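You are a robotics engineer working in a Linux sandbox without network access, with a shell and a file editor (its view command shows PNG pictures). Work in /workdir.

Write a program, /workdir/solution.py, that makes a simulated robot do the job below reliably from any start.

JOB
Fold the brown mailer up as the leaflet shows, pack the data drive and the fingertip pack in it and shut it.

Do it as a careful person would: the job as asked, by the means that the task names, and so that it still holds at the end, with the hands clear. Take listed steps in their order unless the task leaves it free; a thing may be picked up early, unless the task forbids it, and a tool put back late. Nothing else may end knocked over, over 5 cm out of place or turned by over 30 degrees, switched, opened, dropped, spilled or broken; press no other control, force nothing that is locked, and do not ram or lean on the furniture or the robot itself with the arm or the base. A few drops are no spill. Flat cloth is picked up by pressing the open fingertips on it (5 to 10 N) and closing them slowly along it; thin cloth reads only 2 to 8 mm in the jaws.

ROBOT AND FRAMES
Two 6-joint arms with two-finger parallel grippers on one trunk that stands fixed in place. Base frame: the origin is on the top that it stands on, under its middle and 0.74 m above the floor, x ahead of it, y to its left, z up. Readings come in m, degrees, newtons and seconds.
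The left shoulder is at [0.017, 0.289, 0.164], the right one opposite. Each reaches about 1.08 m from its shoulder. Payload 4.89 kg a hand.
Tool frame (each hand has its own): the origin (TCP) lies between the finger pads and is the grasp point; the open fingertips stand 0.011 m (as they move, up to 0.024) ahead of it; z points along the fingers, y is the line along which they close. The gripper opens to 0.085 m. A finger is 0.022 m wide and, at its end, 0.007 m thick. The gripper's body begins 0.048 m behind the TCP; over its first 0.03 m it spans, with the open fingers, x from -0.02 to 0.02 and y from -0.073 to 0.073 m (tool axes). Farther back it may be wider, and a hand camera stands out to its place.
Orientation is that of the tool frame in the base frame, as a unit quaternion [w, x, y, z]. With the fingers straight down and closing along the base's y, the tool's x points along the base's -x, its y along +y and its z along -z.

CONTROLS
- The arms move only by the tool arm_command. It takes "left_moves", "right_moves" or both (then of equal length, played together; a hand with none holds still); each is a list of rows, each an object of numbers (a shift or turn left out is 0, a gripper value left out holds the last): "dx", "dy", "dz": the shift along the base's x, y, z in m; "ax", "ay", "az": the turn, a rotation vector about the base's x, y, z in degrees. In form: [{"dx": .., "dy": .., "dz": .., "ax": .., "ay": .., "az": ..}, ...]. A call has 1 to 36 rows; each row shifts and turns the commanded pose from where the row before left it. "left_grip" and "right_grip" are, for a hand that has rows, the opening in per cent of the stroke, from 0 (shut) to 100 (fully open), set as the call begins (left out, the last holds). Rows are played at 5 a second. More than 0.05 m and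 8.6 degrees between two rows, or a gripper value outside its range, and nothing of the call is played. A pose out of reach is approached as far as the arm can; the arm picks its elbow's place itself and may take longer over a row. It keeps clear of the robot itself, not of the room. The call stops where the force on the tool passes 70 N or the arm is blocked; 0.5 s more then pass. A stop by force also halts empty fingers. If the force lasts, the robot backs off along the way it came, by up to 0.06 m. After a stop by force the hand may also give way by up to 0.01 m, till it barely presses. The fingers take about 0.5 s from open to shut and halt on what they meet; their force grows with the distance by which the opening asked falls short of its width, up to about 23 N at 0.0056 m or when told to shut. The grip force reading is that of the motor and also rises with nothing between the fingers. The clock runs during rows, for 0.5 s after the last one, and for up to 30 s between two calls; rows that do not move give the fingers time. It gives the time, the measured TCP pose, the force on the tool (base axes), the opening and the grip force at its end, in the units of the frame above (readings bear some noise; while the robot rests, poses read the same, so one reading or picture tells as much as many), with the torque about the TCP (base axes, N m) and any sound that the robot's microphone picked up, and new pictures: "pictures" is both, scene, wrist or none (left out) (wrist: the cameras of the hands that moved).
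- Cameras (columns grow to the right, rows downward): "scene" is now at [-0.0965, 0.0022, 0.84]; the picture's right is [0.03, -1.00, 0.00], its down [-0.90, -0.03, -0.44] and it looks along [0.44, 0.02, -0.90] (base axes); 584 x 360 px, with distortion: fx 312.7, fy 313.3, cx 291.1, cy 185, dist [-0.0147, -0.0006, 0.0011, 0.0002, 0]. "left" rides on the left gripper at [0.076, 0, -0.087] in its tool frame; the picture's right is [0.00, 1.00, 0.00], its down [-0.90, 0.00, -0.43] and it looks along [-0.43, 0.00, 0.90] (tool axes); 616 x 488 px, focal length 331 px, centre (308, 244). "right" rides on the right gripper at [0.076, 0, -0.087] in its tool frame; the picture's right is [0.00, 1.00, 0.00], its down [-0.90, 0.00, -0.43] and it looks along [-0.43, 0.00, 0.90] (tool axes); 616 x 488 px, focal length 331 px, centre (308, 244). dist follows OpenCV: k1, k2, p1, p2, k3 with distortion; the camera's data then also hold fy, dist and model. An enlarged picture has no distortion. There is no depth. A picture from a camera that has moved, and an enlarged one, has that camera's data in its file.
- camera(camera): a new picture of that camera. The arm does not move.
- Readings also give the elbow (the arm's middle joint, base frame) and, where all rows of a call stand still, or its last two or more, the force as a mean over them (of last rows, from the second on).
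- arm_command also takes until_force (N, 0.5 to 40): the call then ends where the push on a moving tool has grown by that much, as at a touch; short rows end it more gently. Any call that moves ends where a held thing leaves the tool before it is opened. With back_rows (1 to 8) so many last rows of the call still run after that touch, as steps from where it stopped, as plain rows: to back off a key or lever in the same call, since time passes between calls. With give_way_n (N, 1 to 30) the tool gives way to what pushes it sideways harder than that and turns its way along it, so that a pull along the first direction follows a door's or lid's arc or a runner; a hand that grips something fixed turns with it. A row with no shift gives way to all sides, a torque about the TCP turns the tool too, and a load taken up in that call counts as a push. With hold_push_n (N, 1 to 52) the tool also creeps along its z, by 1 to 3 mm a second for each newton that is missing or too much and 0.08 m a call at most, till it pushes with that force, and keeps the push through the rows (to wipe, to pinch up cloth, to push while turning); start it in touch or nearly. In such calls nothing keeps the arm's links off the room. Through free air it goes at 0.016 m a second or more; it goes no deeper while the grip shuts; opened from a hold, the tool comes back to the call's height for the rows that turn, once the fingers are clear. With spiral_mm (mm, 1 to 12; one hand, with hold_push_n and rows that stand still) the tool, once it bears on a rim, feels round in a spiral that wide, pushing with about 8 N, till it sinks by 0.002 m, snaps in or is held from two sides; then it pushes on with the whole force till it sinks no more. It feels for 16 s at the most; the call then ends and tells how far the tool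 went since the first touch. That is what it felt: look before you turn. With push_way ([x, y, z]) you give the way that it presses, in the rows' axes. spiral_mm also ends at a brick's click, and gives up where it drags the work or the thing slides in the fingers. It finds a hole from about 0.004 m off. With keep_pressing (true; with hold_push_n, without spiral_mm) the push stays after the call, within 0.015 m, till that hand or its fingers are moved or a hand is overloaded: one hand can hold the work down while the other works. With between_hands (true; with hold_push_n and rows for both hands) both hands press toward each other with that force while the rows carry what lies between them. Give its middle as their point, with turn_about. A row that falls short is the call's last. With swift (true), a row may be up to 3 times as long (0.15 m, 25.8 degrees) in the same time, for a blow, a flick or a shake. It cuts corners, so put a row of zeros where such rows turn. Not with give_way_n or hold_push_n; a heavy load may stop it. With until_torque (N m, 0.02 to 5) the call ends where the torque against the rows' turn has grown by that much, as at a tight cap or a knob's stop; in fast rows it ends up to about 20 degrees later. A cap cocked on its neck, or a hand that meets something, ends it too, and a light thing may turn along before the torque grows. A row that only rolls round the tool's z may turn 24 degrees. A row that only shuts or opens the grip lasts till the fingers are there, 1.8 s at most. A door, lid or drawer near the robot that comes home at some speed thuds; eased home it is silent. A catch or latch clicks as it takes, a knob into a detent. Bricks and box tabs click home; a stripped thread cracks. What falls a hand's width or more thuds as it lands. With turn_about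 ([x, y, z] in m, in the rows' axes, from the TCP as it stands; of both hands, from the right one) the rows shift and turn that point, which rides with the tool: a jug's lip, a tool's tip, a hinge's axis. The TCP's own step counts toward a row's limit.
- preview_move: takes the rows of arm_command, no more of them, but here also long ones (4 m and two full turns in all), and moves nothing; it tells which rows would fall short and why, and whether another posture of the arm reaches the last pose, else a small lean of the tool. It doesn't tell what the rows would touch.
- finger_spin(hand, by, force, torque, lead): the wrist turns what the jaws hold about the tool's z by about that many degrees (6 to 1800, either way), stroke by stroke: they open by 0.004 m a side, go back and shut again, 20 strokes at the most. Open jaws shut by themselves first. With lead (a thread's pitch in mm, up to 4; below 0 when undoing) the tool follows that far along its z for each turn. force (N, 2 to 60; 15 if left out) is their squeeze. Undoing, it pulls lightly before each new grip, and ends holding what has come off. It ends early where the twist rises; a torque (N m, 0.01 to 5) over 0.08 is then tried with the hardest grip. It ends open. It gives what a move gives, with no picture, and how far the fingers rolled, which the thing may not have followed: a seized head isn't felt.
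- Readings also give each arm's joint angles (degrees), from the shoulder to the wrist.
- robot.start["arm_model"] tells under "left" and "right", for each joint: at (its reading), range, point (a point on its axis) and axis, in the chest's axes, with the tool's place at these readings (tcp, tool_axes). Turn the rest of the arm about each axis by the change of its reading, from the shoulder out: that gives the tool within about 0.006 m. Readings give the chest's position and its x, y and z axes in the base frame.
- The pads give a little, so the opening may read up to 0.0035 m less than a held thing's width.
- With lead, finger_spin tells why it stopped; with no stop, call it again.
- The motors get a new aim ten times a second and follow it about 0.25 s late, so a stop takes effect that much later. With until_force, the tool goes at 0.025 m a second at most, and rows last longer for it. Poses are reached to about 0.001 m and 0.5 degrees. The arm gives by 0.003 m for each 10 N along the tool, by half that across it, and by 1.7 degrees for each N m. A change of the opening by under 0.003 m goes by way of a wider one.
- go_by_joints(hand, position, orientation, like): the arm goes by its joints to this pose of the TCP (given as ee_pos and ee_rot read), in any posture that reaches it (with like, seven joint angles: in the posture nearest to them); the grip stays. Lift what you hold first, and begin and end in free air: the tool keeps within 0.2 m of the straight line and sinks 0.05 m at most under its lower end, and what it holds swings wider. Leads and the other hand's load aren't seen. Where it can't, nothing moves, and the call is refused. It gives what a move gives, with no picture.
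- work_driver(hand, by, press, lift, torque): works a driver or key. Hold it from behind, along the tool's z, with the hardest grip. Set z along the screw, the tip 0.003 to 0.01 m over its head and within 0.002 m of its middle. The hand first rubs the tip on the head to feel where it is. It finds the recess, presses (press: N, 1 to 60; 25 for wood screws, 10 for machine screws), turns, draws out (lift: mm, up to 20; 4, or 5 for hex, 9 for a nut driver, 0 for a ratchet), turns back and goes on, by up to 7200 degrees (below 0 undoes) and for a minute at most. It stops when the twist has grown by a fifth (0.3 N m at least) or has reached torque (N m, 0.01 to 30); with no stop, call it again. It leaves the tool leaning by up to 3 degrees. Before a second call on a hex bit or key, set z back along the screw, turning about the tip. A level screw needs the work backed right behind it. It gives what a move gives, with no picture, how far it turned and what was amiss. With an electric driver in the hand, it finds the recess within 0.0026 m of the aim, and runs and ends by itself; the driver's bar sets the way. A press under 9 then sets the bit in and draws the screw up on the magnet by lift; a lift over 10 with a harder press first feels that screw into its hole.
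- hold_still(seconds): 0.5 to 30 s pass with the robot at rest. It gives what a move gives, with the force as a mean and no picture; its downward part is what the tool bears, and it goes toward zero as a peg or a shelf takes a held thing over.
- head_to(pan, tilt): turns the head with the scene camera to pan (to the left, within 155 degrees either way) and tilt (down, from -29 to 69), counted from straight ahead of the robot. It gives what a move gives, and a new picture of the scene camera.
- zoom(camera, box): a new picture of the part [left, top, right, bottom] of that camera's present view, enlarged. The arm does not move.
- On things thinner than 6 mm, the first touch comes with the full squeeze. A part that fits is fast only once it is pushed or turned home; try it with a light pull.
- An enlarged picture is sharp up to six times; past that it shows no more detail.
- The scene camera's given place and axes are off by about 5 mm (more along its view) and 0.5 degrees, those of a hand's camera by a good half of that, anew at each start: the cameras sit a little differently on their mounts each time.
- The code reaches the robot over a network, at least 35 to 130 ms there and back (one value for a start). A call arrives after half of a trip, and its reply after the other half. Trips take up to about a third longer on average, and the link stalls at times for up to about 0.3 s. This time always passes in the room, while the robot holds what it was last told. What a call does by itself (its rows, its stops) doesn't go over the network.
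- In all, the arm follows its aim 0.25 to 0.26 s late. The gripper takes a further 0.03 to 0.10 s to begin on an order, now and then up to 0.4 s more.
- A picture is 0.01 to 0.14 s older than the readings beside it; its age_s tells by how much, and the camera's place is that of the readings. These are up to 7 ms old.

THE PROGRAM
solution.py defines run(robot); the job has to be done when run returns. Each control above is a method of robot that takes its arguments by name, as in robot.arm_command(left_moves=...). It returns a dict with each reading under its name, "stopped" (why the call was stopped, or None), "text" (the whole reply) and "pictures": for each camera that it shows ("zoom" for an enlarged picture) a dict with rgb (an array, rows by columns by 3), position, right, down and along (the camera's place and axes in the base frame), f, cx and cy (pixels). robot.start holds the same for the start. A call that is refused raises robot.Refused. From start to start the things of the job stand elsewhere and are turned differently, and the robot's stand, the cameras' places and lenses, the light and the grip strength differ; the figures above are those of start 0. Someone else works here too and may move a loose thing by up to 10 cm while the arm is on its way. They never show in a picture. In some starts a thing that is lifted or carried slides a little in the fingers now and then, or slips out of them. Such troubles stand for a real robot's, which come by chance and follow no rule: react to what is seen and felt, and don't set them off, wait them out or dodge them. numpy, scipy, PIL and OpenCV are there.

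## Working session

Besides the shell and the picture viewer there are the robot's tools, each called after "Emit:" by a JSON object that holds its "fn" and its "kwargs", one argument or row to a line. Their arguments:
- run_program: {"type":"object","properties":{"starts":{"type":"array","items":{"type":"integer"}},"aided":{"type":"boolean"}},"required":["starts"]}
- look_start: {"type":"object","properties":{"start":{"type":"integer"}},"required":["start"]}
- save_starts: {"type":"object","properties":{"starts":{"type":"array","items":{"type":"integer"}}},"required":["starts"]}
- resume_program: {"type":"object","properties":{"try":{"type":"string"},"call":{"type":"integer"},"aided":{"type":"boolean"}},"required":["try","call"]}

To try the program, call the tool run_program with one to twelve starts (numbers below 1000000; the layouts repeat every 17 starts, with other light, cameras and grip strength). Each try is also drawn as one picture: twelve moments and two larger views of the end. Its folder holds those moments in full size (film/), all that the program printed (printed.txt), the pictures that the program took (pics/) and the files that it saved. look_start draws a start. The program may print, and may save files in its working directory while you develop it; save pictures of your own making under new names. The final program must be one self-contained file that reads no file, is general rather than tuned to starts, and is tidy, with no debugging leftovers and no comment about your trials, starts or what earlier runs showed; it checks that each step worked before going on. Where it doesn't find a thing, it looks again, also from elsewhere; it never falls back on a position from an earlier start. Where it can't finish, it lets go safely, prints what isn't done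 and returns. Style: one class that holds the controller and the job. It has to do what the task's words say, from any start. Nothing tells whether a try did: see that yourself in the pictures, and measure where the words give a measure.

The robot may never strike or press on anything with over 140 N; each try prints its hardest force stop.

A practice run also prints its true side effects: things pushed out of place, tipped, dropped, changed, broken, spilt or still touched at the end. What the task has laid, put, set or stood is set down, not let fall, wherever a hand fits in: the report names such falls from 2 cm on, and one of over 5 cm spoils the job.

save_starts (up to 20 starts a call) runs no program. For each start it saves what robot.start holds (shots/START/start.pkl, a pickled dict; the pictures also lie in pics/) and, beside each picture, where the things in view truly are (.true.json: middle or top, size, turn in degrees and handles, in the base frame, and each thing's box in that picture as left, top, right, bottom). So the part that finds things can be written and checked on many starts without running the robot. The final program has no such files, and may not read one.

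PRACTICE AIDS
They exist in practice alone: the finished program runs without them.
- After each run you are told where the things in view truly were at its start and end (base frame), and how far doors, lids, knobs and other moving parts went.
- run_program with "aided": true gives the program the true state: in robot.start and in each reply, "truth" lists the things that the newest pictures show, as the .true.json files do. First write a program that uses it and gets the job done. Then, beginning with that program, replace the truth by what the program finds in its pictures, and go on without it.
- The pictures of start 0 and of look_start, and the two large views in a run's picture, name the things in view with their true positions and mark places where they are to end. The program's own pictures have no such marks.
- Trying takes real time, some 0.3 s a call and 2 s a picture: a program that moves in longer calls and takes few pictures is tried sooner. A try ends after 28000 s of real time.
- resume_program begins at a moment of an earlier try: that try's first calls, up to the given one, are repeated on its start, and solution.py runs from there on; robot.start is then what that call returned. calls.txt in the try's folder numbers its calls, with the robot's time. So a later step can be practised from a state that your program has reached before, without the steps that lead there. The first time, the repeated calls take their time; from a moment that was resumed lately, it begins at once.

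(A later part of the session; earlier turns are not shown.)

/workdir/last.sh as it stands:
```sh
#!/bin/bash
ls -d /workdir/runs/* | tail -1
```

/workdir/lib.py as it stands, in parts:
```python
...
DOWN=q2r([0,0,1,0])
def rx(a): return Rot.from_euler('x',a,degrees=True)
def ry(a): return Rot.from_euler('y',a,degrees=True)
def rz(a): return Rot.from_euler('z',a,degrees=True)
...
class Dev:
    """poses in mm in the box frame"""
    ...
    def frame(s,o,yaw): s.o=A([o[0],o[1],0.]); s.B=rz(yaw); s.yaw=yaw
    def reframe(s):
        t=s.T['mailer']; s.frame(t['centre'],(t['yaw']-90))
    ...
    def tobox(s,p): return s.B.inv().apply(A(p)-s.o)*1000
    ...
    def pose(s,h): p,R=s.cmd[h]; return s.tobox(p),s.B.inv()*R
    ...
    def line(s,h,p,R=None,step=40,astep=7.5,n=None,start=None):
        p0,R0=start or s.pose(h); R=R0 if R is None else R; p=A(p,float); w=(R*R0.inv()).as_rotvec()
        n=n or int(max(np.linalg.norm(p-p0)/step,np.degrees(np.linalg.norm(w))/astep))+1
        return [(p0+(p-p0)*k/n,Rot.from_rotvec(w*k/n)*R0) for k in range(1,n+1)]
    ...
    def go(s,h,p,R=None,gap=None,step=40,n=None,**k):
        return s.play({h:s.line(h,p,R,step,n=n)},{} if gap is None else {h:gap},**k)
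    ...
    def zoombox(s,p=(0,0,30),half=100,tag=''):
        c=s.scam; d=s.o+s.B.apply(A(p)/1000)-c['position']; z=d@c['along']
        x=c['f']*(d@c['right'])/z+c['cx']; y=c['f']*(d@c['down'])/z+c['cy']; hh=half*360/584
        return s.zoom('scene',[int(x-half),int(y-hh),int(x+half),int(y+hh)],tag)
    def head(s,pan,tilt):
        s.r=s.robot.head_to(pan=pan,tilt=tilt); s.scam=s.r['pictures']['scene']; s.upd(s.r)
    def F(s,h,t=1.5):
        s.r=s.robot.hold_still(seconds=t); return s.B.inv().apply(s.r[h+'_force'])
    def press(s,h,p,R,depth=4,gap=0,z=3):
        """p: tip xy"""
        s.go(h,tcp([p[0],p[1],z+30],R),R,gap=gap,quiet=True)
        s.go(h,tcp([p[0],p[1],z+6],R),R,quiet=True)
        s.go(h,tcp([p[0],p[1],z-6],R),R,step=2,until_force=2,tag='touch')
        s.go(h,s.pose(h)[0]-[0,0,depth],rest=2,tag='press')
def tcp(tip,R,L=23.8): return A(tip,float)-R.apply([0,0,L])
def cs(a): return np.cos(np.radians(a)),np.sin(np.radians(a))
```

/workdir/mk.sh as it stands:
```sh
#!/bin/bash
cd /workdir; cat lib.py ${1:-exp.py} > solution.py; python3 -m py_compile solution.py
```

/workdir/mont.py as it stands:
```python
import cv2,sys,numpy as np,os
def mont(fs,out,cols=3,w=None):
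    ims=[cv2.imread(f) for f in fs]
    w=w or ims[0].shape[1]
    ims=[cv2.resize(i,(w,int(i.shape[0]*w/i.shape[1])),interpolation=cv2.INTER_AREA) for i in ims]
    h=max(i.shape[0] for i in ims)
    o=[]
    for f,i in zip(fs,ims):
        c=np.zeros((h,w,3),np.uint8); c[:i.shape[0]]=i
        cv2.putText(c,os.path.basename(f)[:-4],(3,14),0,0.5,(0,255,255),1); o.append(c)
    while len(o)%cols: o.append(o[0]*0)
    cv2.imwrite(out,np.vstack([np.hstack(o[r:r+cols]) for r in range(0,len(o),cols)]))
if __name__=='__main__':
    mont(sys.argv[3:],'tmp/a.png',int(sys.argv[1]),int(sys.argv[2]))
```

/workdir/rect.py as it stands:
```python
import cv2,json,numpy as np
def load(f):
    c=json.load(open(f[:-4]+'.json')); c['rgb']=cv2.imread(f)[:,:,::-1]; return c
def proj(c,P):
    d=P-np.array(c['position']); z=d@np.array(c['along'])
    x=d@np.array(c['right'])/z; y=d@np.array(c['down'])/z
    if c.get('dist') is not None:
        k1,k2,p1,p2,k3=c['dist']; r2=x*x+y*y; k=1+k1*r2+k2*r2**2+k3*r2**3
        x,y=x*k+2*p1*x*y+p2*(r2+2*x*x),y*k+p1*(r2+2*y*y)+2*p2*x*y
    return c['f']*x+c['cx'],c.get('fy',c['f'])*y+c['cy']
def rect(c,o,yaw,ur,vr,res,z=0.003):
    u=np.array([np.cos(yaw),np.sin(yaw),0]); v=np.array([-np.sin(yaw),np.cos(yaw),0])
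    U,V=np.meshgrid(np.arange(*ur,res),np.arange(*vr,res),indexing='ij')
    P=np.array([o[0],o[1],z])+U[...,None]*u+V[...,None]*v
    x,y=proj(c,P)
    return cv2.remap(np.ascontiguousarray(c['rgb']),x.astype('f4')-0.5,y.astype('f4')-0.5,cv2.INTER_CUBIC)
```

View /workdir/tmp/a.png

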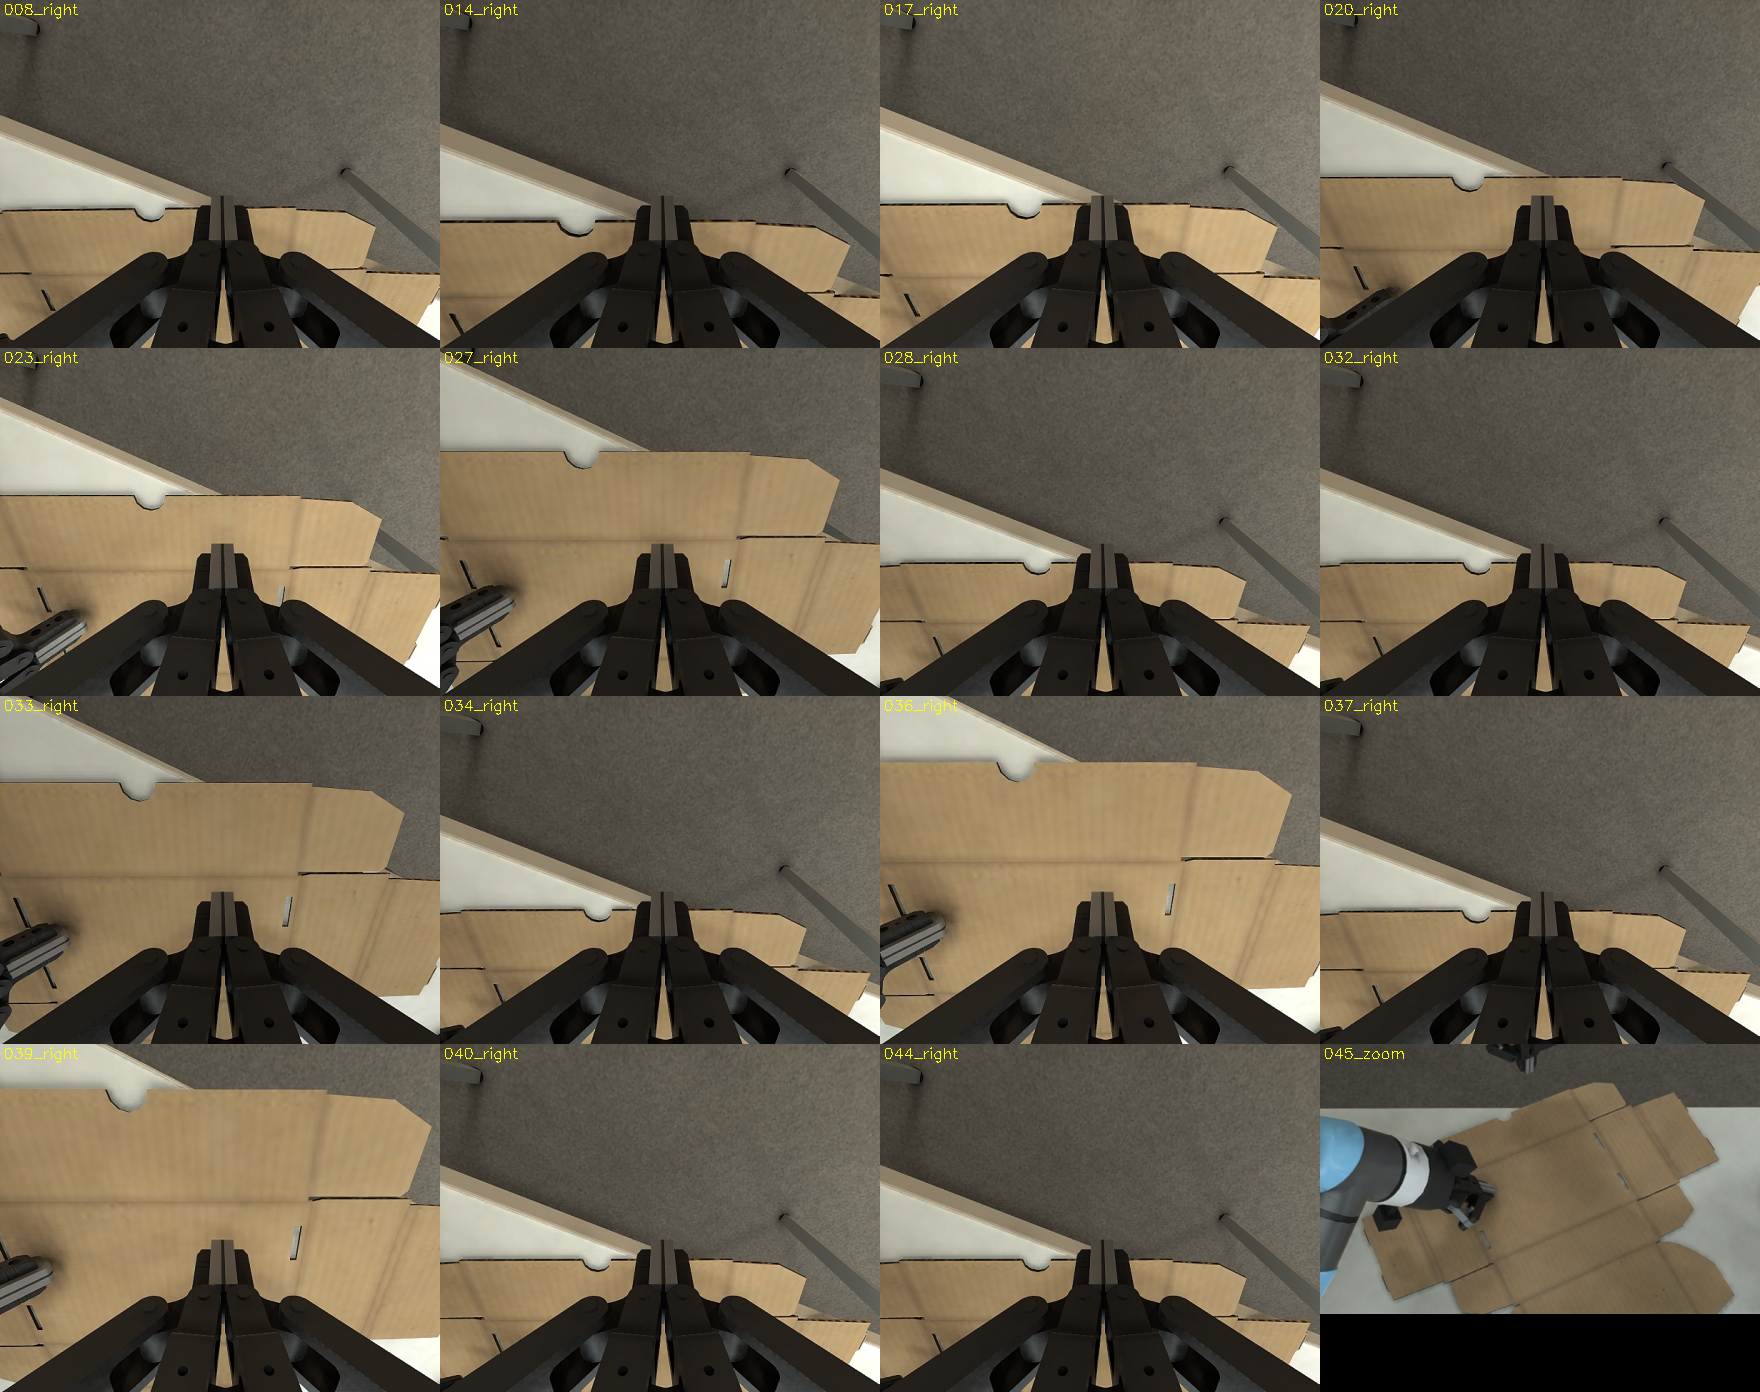

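```bash
cd /workdir
cat > exp.py <<'EOF'
def run(robot):
    d=Dev(robot); d.head(0,63)
    RL=rx(-35)*rz(-90)*DOWN
    RR=rz(135)*ry(-50)*DOWN
    d.go('right',[200,-150,150],rz(90)*DOWN,gap=0,quiet=True)
    d.press('left',[20,70],RL,5)
    def tip(p,**k): d.go('right',tcp(p,RR),RR,**k)
    tip([160,-110,50],quiet=True)
    tip([160,-110,-25],quiet=True)
    tip([110,-85,-25],pic='wrist')
    for z in (5,20,35):
        tip([110,-85,z],step=4,quiet=True); print(z,d.F('right',4)); d.zoombox()
    for u,z in ((85,45),(68,45),(50,45),(35,35),(25,22)):
        tip([u,-85,z],step=6,quiet=True); print(u,d.F('right',4)); d.zoombox()
        tip([u+10,-85,z+10],step=6,quiet=True)
        tip([140,-85,z+10],step=10,quiet=True,rest=2); d.zoombox(tag='released')
        tip([140,-85,20],step=10,quiet=True)
        tip([100,-85,25],step=10,quiet=True)
        tip([85,-85,40],step=10,quiet=True)
    tip([140,-85,45],step=10,quiet=True,rest=2); d.zoombox(tag='released')
    d.F('right',30); d.zoombox(tag='30s')
EOF
./mk.sh
```

```text
(no output)
```

Emit:
{"fn": "run_program", "kwargs": {
  "starts": [0],
  "aided": true
}}

```text
start 0: the program ran to its end; ended at 145 s after 67 calls; force stops 0; side effects: lab mailer is still touched; picture: runs/007_start0/film.png
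truly, at the start (base frame, m): brown mailer middle [0.309, -0.043, 0.002], turned 115.0 degrees; data drive middle [0.298, -0.397, 0.008], turned 86.0 degrees; brown mailer inside top [0.305, -0.045, 0.003], turned 115.0 degrees; fingertip pack middle [0.193, 0.295, 0.01], turned -58.0 degrees; brown mailer front wall middle [0.397, -0.001, 0.002], turned to 0.0 degrees (shut 90.0, open 0.0); brown mailer right front ear middle [0.338, 0.12, 0.002], turned to -0.0 degrees (shut 90.0, open 0.0); brown mailer left front ear middle [0.454, -0.124, 0.002], turned to -0.0 degrees (shut 90.0, open 0.0); brown mailer right outer wall middle [0.249, 0.083, 0.002], turned to 0.0 degrees (shut 90.0, open 0.0); brown mailer left inner wall middle [0.398, -0.232, 0.002], turned to 0.0 degrees (shut 90.0, open 0.0); brown mailer right wall top middle [0.234, 0.115, 0.002], turned to 0.0 degrees (shut 90.0, open 0.0); brown mailer right inner wall middle [0.219, 0.146, 0.002], turned to 0.0 degrees (shut 90.0, open 0.0); brown mailer left wall top middle [0.383, -0.201, 0.002], turned to 0.0 degrees (shut 90.0, open 0.0)
truly, at the end (base frame, m): brown mailer middle [0.258, -0.035, 0.002], turned 84.0 degrees; brown mailer inside top [0.254, -0.034, 0.003], turned 84.0 degrees; fingertip pack middle [0.193, 0.295, 0.01], turned -58.0 degrees; brown mailer right outer wall middle [0.272, 0.104, 0.002], turned to 0.0 degrees (shut 90.0, open 0.0); brown mailer right front ear middle [0.366, 0.089, 0.011], turned to -0.5 degrees (shut 90.0, open 0.0); brown mailer right wall top middle [0.276, 0.139, 0.002], turned to 0.8 degrees (shut 90.0, open 0.0); brown mailer front wall middle [0.353, -0.045, 0.012], turned to 19.8 degrees (shut 90.0, open 0.0); brown mailer right inner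 wall middle [0.28, 0.173, 0.002], turned to -0.0 degrees (shut 90.0, open 0.0); brown mailer right back ear middle [0.176, 0.109, 0.002], turned to 1.1 degrees (shut 90.0, open 0.0); brown mailer back wall middle [0.16, -0.024, 0.002], turned to -0.0 degrees (shut 90.0, open 0.0); brown mailer left front ear middle [0.338, -0.179, 0.012], turned to -0.1 degrees (shut 90.0, open 0.0); brown mailer left outer wall middle [0.243, -0.174, 0.002], turned to 0.1 degrees (shut 90.0, open 0.0); brown mailer right lid wing middle [0.075, 0.106, 0.002], turned to 1.2 degrees (shut 90.0, open 0.0); brown mailer lid middle [0.064, -0.014, 0.002], turned to -0.0 degrees (shut 90.0, open 0.0); brown mailer left back ear middle [0.147, -0.159, 0.002], turned to 0.3 degrees (shut 90.0, open 0.0); brown mailer left wall top middle [0.239, -0.209, 0.002], turned to -0.0 degrees (shut 90.0, open 0.0)
truly, parts that move: brown mailer front wall turns from 90 (shut) to 0 (open) degrees: 0 at the start, 0 to 65.4 on the way, 19.8 at the end; brown mailer right front ear turns from 90 (shut) to 0 (open) degrees: -0 at the start, -1.1 to 5.4 on the way, -0.5 at the end; brown mailer left front ear turns from 90 (shut) to 0 (open) degrees: -0 at the start, -0.1 to -0 on the way, -0.1 at the end; brown mailer right outer wall turns from 90 (shut) to 0 (open) degrees: 0 at the start, 0 to 6.7 on the way, 0 at the end; brown mailer left inner wall turns from 90 (shut) to 0 (open) degrees: 0 at the start, 0 to 0 on the way, -0 at the end; brown mailer right wall top turns from 90 (shut) to 0 (open) degrees: 0 at the start, 0 to 0.9 on the way, 0.8 at the end; brown mailer right inner wall turns from 90 (shut) to 0 (open) degrees: 0 at the start, 0 to 0 on the way, -0 at the end; brown mailer left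 wall top turns from 90 (shut) to 0 (open) degrees: 0 at the start, -0.1 to 0 on the way, -0 at the end
10s touch: L[19.3 84.3 28.9] F[-0.2 -0.8  0.7] g0.0 stopped in row 2 (left hand): TOUCH
11s press: L[19.7 84.1 28.5] err[ 0.3 -0.3  4.6] F[-0.6 -1.7 13.8] g0.0 
16s : R[ 125.1 -100.2   -8.4] err[ 2.2 -2.3  1.3] F[10.4 -7.8 -2.8] g0.0 
   T  FW=4 [box [-5.4  2.5  2. ] yaw -2 tilt 0]
5 [ 0.9 -0.1 -3.8]
   T  FW=13 [box [-6.3  3.  10. ] yaw -3 tilt 4] RBE=4 RFE=3 RLW=3 ROW=4
20 [ 1.8 -2.3 -4.3]
   T  FW=19 [box [-6.3  3.  13. ] yaw -3 tilt 6] RBE=6 RFE=5 RLW=3 ROW=6
35 [ 1.6 -0.2 -3.9]
   T  FW=35 [box [-6.8  2.1  8. ] yaw -3 tilt 4] RBE=3 RFE=1 RLW=2 ROW=4
85 [ 1.9 -2.3 -2.3]
   T  FW=59 [box [-10.4   3.7   4. ] yaw -5 tilt 2] RBE=2 RFE=-1 RLW=2 ROW=2
   T released FW=32 [box [-10.4   3.7   2. ] yaw -5 tilt 0] RBE=1 RFE=-1 RLW=1
68 [ 1.6 -2.  -2. ]
   T  FW=65 [box [-17.2   5.8   2. ] yaw -10 tilt 0] RBE=1 RFE=-1 RLW=1
   T released FW=36 [box [-16.7   6.7   2. ] yaw -10 tilt 0] RBE=1 RFE=-1 RLW=1
50 [ 0.1 -0.9 -0.2]
   T  FW=30 [box [-26.3  12.3   2. ] yaw -17 tilt 0] RBE=1 RFE=-1 RLW=1
   T released FW=30 [box [-26.3  12.3   2. ] yaw -17 tilt 0] RBE=1 RFE=-1 RLW=1
35 [-0.2  0.3  0.5]
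   T  FW=28 [box [-29.5  14.9   2. ] yaw -20 tilt 0] RBE=1 RFE=-1
   T released FW=28 [box [-29.5  14.9   2. ] yaw -20 tilt 0] RBE=1 RFE=-1 RLW=1
25 [-0.4 -0.6  2.7]
   T  FW=9 [box [-43.3  30.1   2. ] yaw -31 tilt 0] RBE=1 RLW=1
   T released FW=20 [box [-43.7  29.2   2. ] yaw -31 tilt 0] RBE=1 RLW=1
   T released FW=20 [box [-43.7  29.2   2. ] yaw -31 tilt 0] RBE=1 RLW=1
   T 30s FW=20 [box [-42.8  28.8   2. ] yaw -31 tilt 0] RBE=1 RLW=1
```

```bash
cd /workdir; R=$(./last.sh); python3 mont.py 4 400 $(ls $R/pics/*.png | tail -n +5)
```

```text
(no output)
```

View /workdir/tmp/a.png

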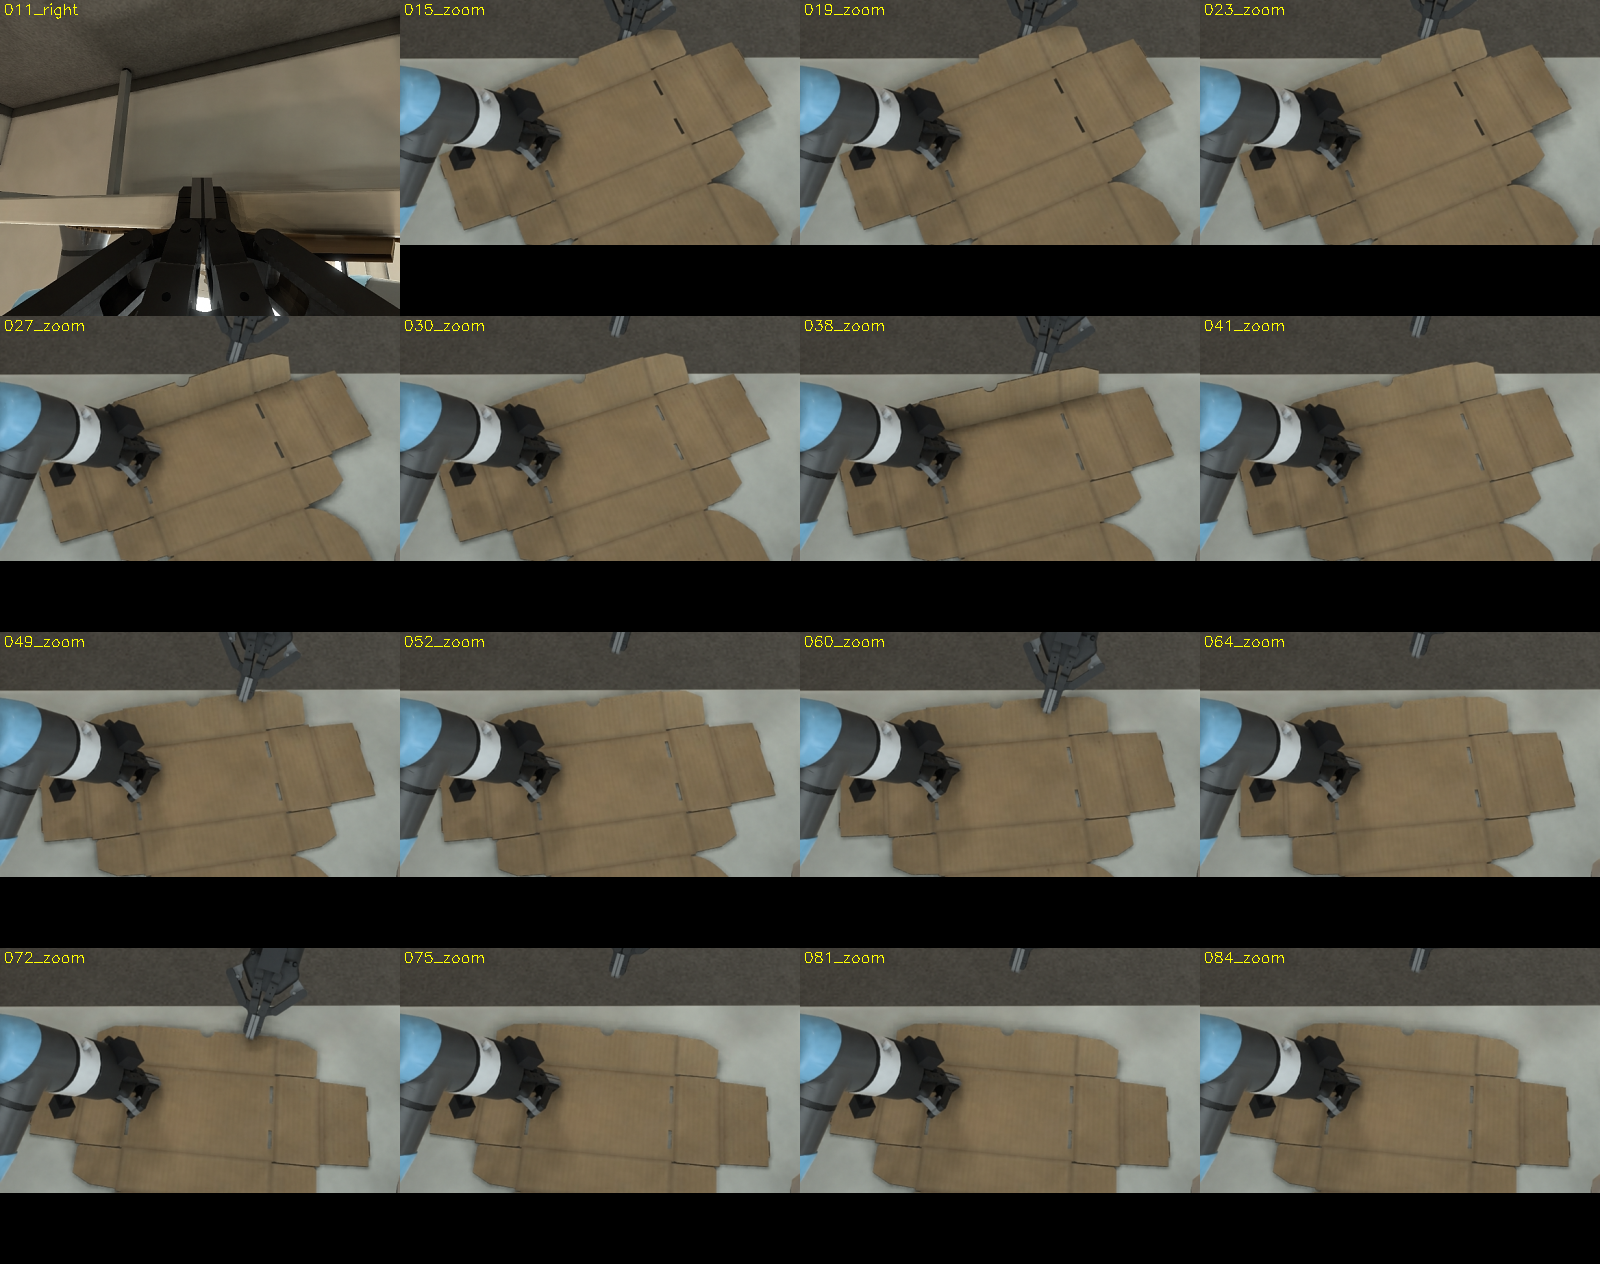

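```bash
cd /workdir
python3 -c "
from rect import *
ims=[]
for i in range(17):
    c=load(f'shots/{i}/pics/000_scene.png')
    r=rect(c,[0,0],0,(-0.3,0.6),(-0.8,0.8),1/300,z=0)[::-1,::-1,::-1].copy()
    for x in (0.3,0.4,0.5): cv2.line(r,(0,int((0.6-x)*300)),(480,int((0.6-x)*300)),(0,0,255),1)
    cv2.putText(r,str(i),(3,14),0,0.5,(0,255,255),1)
    ims.append(r)
ims+= [ims[0]*0]*3
cv2.imwrite('tmp/a.png',np.vstack([np.hstack(ims[4*r:4*r+4]) for r in range(5)]))
"
```

```text
(no output)
```

View /workdir/tmp/a.png

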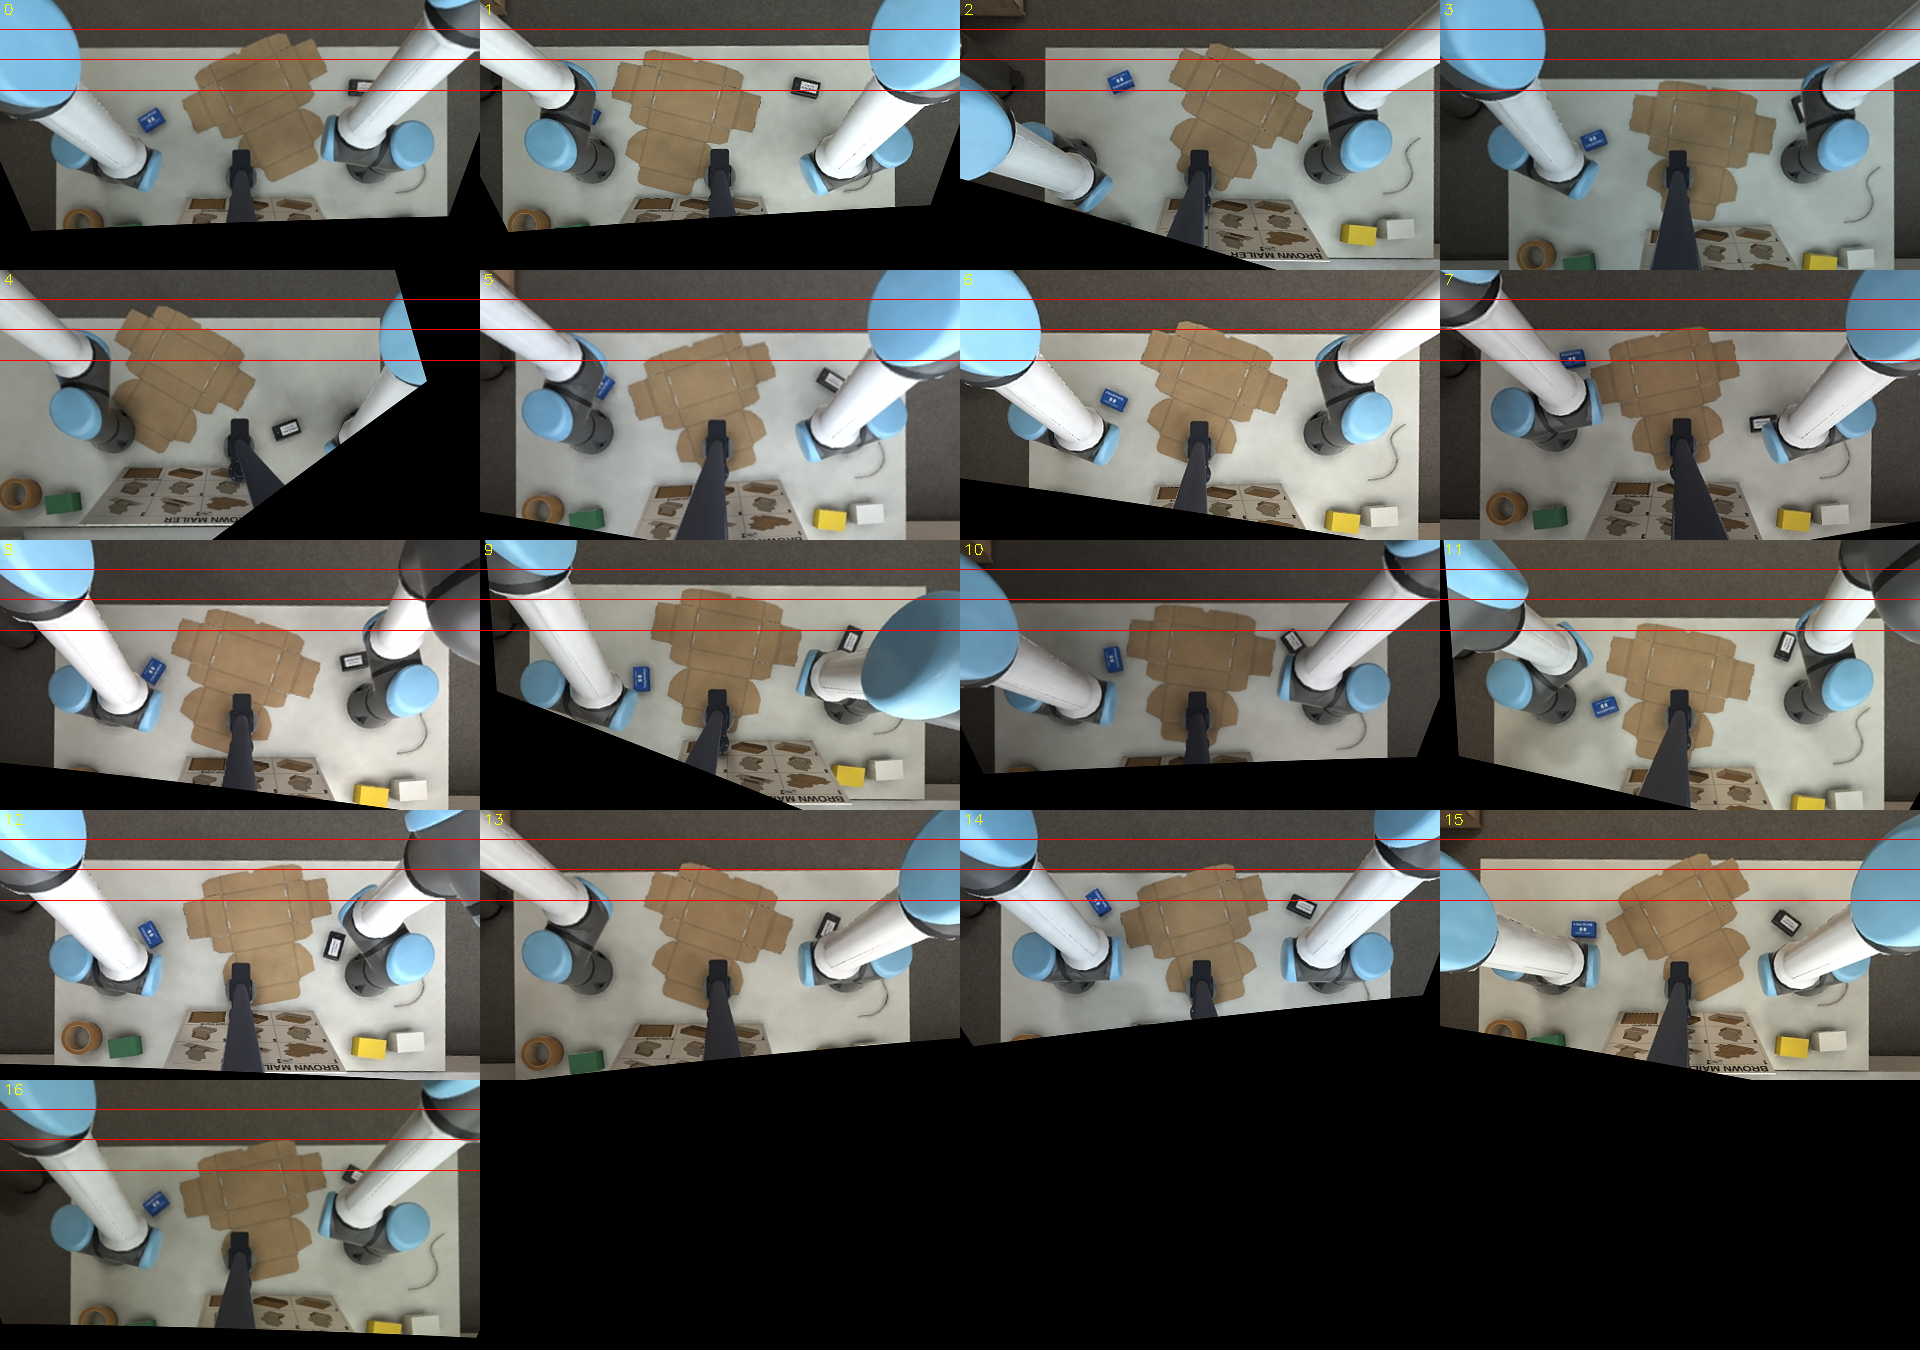

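```bash
cd /workdir
cat > exp.py <<'EOF'
def run(robot):
    d=Dev(robot); d.head(0,66)
    d.frame([0,0],0)
    d.go('left',[300,350,200],rz(-90)*DOWN,quiet=True)
    d.go('right',[200,-250,200],rz(90)*DOWN,quiet=True)
    d.go('right',[60,-170,90],rx(50)*rz(90)*DOWN*rz(180),pic='wrist')
    d.go('right',[200,-250,200],rz(90)*DOWN,quiet=True)
    d.reframe()
    # hold with two fingers, lift the lid by its wing
    RL=rx(-30)*rz(-90)*DOWN
    d.go('left',tcp([0,60,40],RL,11),RL,gap=85,quiet=True)
    d.go('left',tcp([0,60,0],RL,11),step=2,until_force=3,tag='touch')
    d.go('left',d.pose('left')[0]-[0,0,9],rest=2,tag='press')
    RR=rz(90)*DOWN
    d.go('right',[-205,-175,60],RR,gap=0)
    d.go('right',[-205,-175,20],step=2,until_force=2,tag='table')
    z=d.tobox(d.r['right_ee_pos'])[2]
    d.go('right',[-205,-175,z+0.3],rest=1)
    d.go('right',[-205,-155,z+0.3],step=1,until_force=3,tag='edge')
    p=d.pose('right')[0]
    d.go('right',p+[0,2,0],rest=2,tag='push')
    for dz in (3,8,15,25):
        d.go('right',p+[0,2+dz**2/110,dz],step=3,rest=2,tag=f'{dz}'); d.zoombox((-100,0,0),120)
EOF
./mk.sh
```

```text
(no output)
```

Emit:
{"fn": "run_program", "kwargs": {
  "starts": [11],
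  "aided": true
}}

```text
start 11: the program ran to its end; ended at 85 s after 27 calls; force stops 0; side effects: lab mailer is still touched; picture: runs/008_start11/film.png
truly, at the start (base frame, m): brown mailer middle [0.17, -0.001, 0.002], turned 79.0 degrees; data drive middle [0.241, -0.348, 0.008], turned 160.0 degrees; brown mailer inside top [0.166, 0.0, 0.003], turned 79.0 degrees; fingertip pack middle [0.04, 0.245, 0.01], turned 109.0 degrees
truly, at the end (base frame, m): brown mailer middle [0.17, -0.001, 0.002], turned 79.0 degrees; data drive middle [0.241, -0.348, 0.008], turned 160.0 degrees; brown mailer inside top [0.167, 0.0, 0.003], turned 79.0 degrees; fingertip pack middle [0.04, 0.245, 0.01], turned 109.0 degrees; brown mailer right outer wall middle [0.198, 0.136, 0.002], turned to 0.0 degrees (shut 90.0, open 0.0); brown mailer right wall top middle [0.205, 0.17, 0.002], turned to -0.0 degrees (shut 90.0, open 0.0); brown mailer front wall middle [0.266, -0.02, 0.002], turned to 0.0 degrees (shut 90.0, open 0.0); brown mailer back wall middle [0.074, 0.018, 0.002], turned to 0.0 degrees (shut 90.0, open 0.0); brown mailer right front ear middle [0.292, 0.112, 0.002], turned to 0.0 degrees (shut 90.0, open 0.0); brown mailer right back ear middle [0.102, 0.15, 0.002], turned to 0.0 degrees (shut 90.0, open 0.0); brown mailer right inner wall middle [0.211, 0.204, 0.002], turned to -0.0 degrees (shut 90.0, open 0.0); brown mailer right lid wing middle [0.002, 0.155, 0.002], turned to 0.0 degrees (shut 90.0, open 0.0); brown mailer left outer wall middle [0.143, -0.139, 0.002], turned to 0.0 degrees (shut 90.0, open 0.0); brown mailer lid middle [-0.02, 0.037, 0.002], turned to -0.0 degrees (shut 90.0, open 0.0); brown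 mailer left front ear middle [0.239, -0.152, 0.002], turned to -0.0 degrees (shut 90.0, open 0.0); brown mailer left back ear middle [0.049, -0.115, 0.002], turned to 0.0 degrees (shut 90.0, open 0.0)
truly, parts that move: brown mailer right inner wall turns from 90 (shut) to 0 (open) degrees: 0 at the start, 0 to 0 on the way, -0 at the end; brown mailer right wall top turns from 90 (shut) to 0 (open) degrees: 0 at the start, 0 to 0 on the way, -0 at the end; brown mailer right outer wall turns from 90 (shut) to 0 (open) degrees: 0 at the start, 0 to 0 on the way, 0 at the end; brown mailer right front ear turns from 90 (shut) to 0 (open) degrees: -0 at the start, -0 to -0 on the way, 0 at the end; brown mailer right back ear turns from 90 (shut) to 0 (open) degrees: 0 at the start, 0 to 0 on the way, 0 at the end; brown mailer right lid wing turns from 90 (shut) to 0 (open) degrees: 0 at the start, 0 to 0 on the way, 0 at the end; brown mailer front wall turns from 90 (shut) to 0 (open) degrees: 0 at the start, 0 to 0 on the way, 0 at the end; brown mailer back wall turns from 90 (shut) to 0 (open) degrees: -0 at the start, -0 to -0 on the way, 0 at the end
8s : R[ 230.2 -418.9  239.1] F[-0.5 -0.5 -0.2] g85.1 right hand OOR: row 1 (row 1: the arm would meet the robot's body; short by 0.016 m and 7.0 degrees)
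   T  [box [170.  -1.   2.] yaw -11 tilt 0]
16s touch: L[ 0.4 65.3 17.8] F[-0.  -0.4  0.3] g85.0 stopped in row 19 (left hand): TOUCH
17s press: L[ 0.6 65.2 17. ] err[ 0.2 -0.1  8.2] F[-3.4  0.9 27.3] g85.2 
18s : R[ 138.8 -398.7  239. ] F[ 0.3 -0.3 -0.1] g0.0 right hand OOR: row 1 (row 1: the arm would meet the robot's body; short by 0.037 m and 2.0 degrees)
70s table: R[ 125.9 -389.8  231.7] err[ 330.9 -214.8  211.7] F[ 0.8  0.2 -0.6] g0.0 
72s : R[ 125.7 -389.3  442.4] err[ 330.7 -214.3  210.4] F[ 0.1  0.  -0.1] g0.0 
77s edge: R[ 125.8 -370.7  442.9] err[ 330.8 -215.7  210.9] F[-0.5 -0.3  0.3] g0.0 
78s push: R[ 126.6 -368.8  443. ] err[ 331.6 -215.8  211. ] F[-1.  -0.8 -0.3] g0.0 
79s 3: R[ 125.8 -368.9  445.7] err[ 330.8 -216.   210.7] F[ 0.9 -0.2 -0.4] g0.0 
   T  [box [0. 0. 2.] yaw 0 tilt 0]
81s 8: R[ 126.1 -368.8  451. ] err[ 331.1 -216.4  211. ] F[-0.1 -0.  -0.2] g0.0 
   T  [box [0. 0. 2.] yaw 0 tilt 0]
83s 15: R[ 125.6 -367.3  457.5] err[ 330.6 -216.3  210.5] F[0.  0.4 1.1] g0.0 
   T  [box [0. 0. 2.] yaw 0 tilt 0]
85s 25: R[ 126.5 -363.5  467.5] err[ 331.5 -216.2  210.5] F[-1.  -0.2 -0.7] g0.0 
   T  [box [0. 0. 2.] yaw 0 tilt 0]
```

```bash
cd /workdir; R=$(./last.sh); python3 mont.py 3 500 $(ls $R/pics/*.png | tail -n +5)
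```

```text
(no output)
```

View /workdir/tmp/a.png

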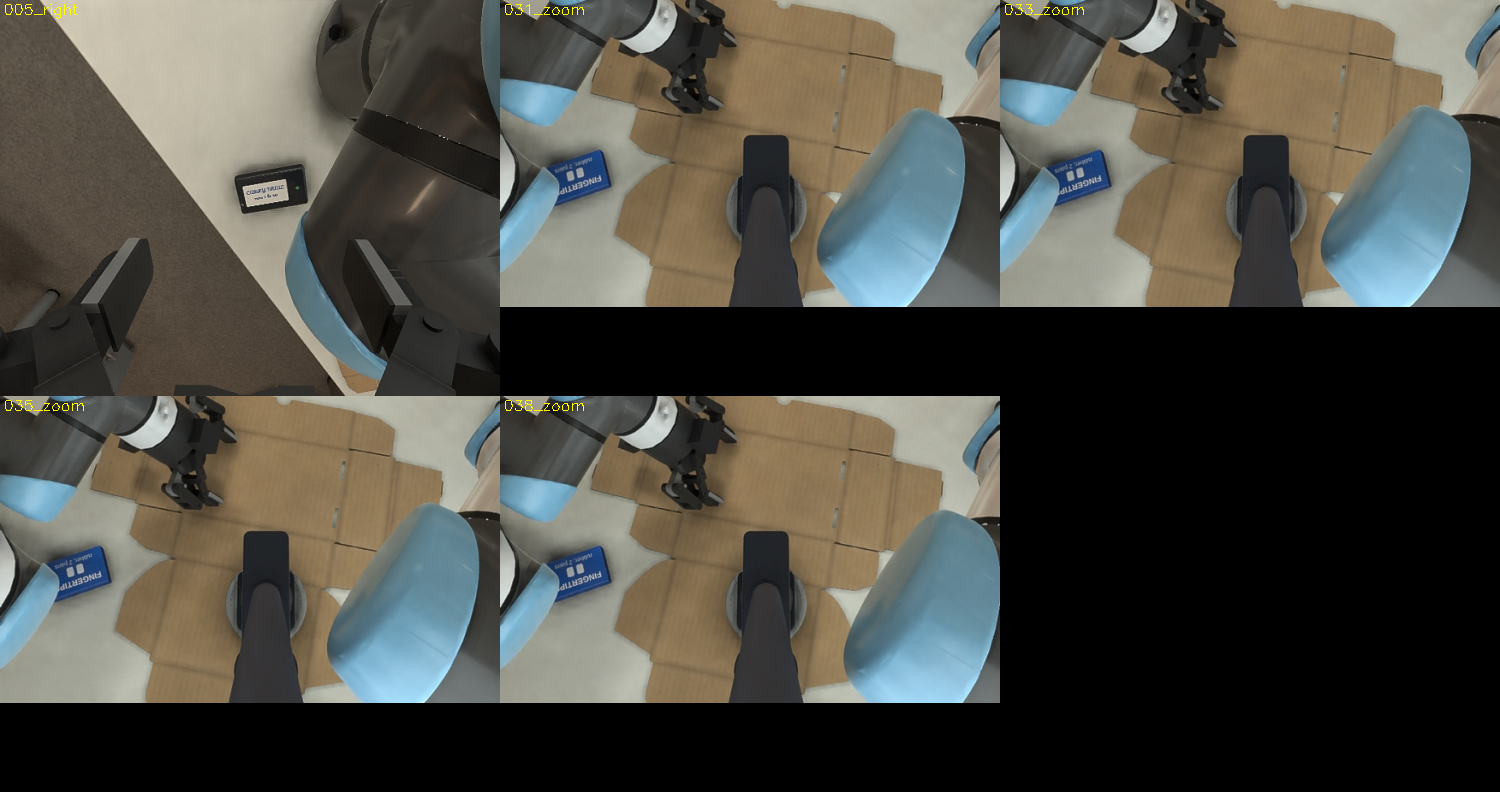

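```bash
cd /workdir; cat > arm.py <<'EOF'
import numpy as np
from scipy.spatial.transform import Rotation as Rot
A=np.array; Z=A([0,0,1.])
def ik(h,p,R):
    """p in m (base), R Rot -> dict of points, q"""
    s=1 if h=='left' else -1
    M=R.as_matrix(); t=M[:,2]; S=A([0.06,0.42*s,0.164]); W3=A(p)-0.242*t
    d=W3-S; r=np.hypot(d[0],d[1])
    if r<0.135: return None
    psi=np.arctan2(d[1],d[0])+s*np.arcsin(0.134/r)
    f=A([np.cos(psi),np.sin(psi),0]); n=-s*A([-np.sin(psi),np.cos(psi),0])
    c6=n@t; q6=np.arccos(np.clip(c6,-1,1)); dd=(t-n*c6)/max(np.sin(q6),1e-6)
    phi=np.arctan2(-dd@f,-dd[2]); c=f*np.cos(phi)-Z*np.sin(phi)
    W2=W3-0.1*c; W1=W2-0.134*n; e=W1-S; L=np.linalg.norm(e)
    cc=(L*L-0.425**2-0.392**2)/(2*0.425*0.392)
    if abs(cc)>1: return None
    q4=np.arccos(cc); q2=np.arctan2(e@f,e[2])-np.arctan2(0.392*np.sin(q4),0.425+0.392*np.cos(q4))
    a=f*np.sin(q2)+Z*np.cos(q2); E=S+0.425*a; b=(W1-E)/0.392
    x=M[:,0]; q7=np.arctan2(np.cross(-c,x)@t,-c@x)*(-s)
    q=np.degrees([-s*psi,q2,q4,q2+q4-phi,q6,q7])
    P=A(p)
    caps={'base':(S-0.1*Z,S+0.02*Z,0.06),'sh':(S+0.038*n,S+0.158*n,0.06),'up':(S+0.138*n,S+0.138*n+0.4*a,0.05),
      'el':(E+0.027*n,E+0.147*n,0.055),'fore':(E+0.007*n+0.01*b,W1+0.007*n,0.038),
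      'w1':(W1-0.013*n,W1+0.127*n,0.04),'w2':(W2-0.01*c,W2+0.11*c,0.04),'w3':(W3-0.02*t,W3+0.06*t,0.04),
      'grip':(W3+0.08*t,P-0.085*t,0.04),'knuck':(P-0.065*t-0.05*M[:,1],P-0.065*t+0.05*M[:,1],0.02),
      'cam':(P+0.076*x-0.095*t,P+0.065*x-0.115*t,0.025),'fing':(P-0.04*t,P+0.012*t,0.012)}
    return q,caps
def segd(p1,q1,p2,q2):
    d1=q1-p1;d2=q2-p2;r=p1-p2;a=d1@d1;e=d2@d2;f=d2@r;c=d1@r;b=d1@d2;den=a*e-b*b
    s=np.clip((b*f-c*e)/den,0,1) if den>1e-12 else 0
    t=(b*s+f)/e
    if t<0: t=0;s=np.clip(-c/a,0,1)
    elif t>1: t=1;s=np.clip((b-c)/a,0,1)
    return np.linalg.norm(p1+d1*s-p2-d2*t)
def cd(a,b): return segd(a[0],a[1],b[0],b[1])-a[2]-b[2]
def between(c1,c2): return min((cd(a,b),n,m) for n,a in c1.items() for m,b in c2.items())
def own(c): return min((cd(c[n],c[m]),n,m) for n in ('base','sh','up') for m in ('w1','w2','w3','grip','knuck','cam','fing'))
def ownfore(c): return min((cd(c[n],c['fore']),n) for n in ('grip','knuck','cam'))
MAST=(A([0,0,0.]),A([0,0,0.8]),0.0)
def mast(c): return min((cd(a,MAST),n) for n,a in c.items())
def floor(c): return min((min(a[0][2],a[1][2])-a[2],n) for n,a in c.items() if n not in('base','fing','knuck'))
if __name__=='__main__':
    def q2r(q): return Rot.from_quat([q[1],q[2],q[3],q[0]])
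    print(ik('right',[0.1506,0.1988,0.2],q2r([0.764,-0.003,-0.645,-0.001]))[0])
    print(ik('left',[0.5482,0.1196,0.2974],q2r([0,0,1,0]))[0])
    print(ik('right',[0.3,0.1698,0.2505],q2r([-0.215,-0.001,0.977,-0.002]))[0])
EOF
python3 arm.py
cat > exp.py <<'EOF'
def run(robot):
    d=Dev(robot); d.frame([0,0],0)
    rng=np.random.default_rng(0); out=[]
    d.go('right',[420,-300,220],rz(90)*DOWN,quiet=True,gap=0)
    d.go('left',[420,300,220],rz(-90)*DOWN,quiet=True,gap=0)
    d.go('right',[200,-120,120],rz(120)*ry(-25)*DOWN,pic='wrist')
    d.go('right',[420,-300,220],rz(90)*DOWN,quiet=True,gap=0)
    for lp,lR in (([330,250,100],rz(-90)*DOWN),([330,30,60],rz(-90)*DOWN),([300,60,60],rx(-30)*rz(-180)*DOWN)):
        d.go('left',lp,lR)
        for k in range(50):
            p=[rng.uniform(120,420),rng.uniform(-150,80),rng.uniform(20,150)]
            az=rng.uniform(-180,30); lean=rng.uniform(0,75)
            R=Rot.from_rotvec(np.radians(lean)*A([-cs(az)[1],cs(az)[0],0]))*rz(rng.uniform(-30,200))*DOWN
            path=d.line('right',p,R,n=30)
            rows,_=d.rows('right',path)
            r=robot.preview_move(right_moves=rows)
            if len(out)<4: print({k:v for k,v in r.items() if k not in('truth','pictures')})
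            out.append(dict(l=[lp,lR.as_quat().tolist()],path=[[list(a),b.as_quat().tolist()] for a,b in path],text=r['text']))
    json.dump(out,open('prev.json','w'))
EOF
./mk.sh
```

```text
[ 50.89295847  55.50053864  56.80835136   7.10885844  39.76528957
 -11.60482078]
[18.08588484  9.18373697 87.28338877 96.46712574 90.         18.08588484]
[48.64333506 25.73096962 71.18123536 79.73104859 71.80615269 45.75475547]
```

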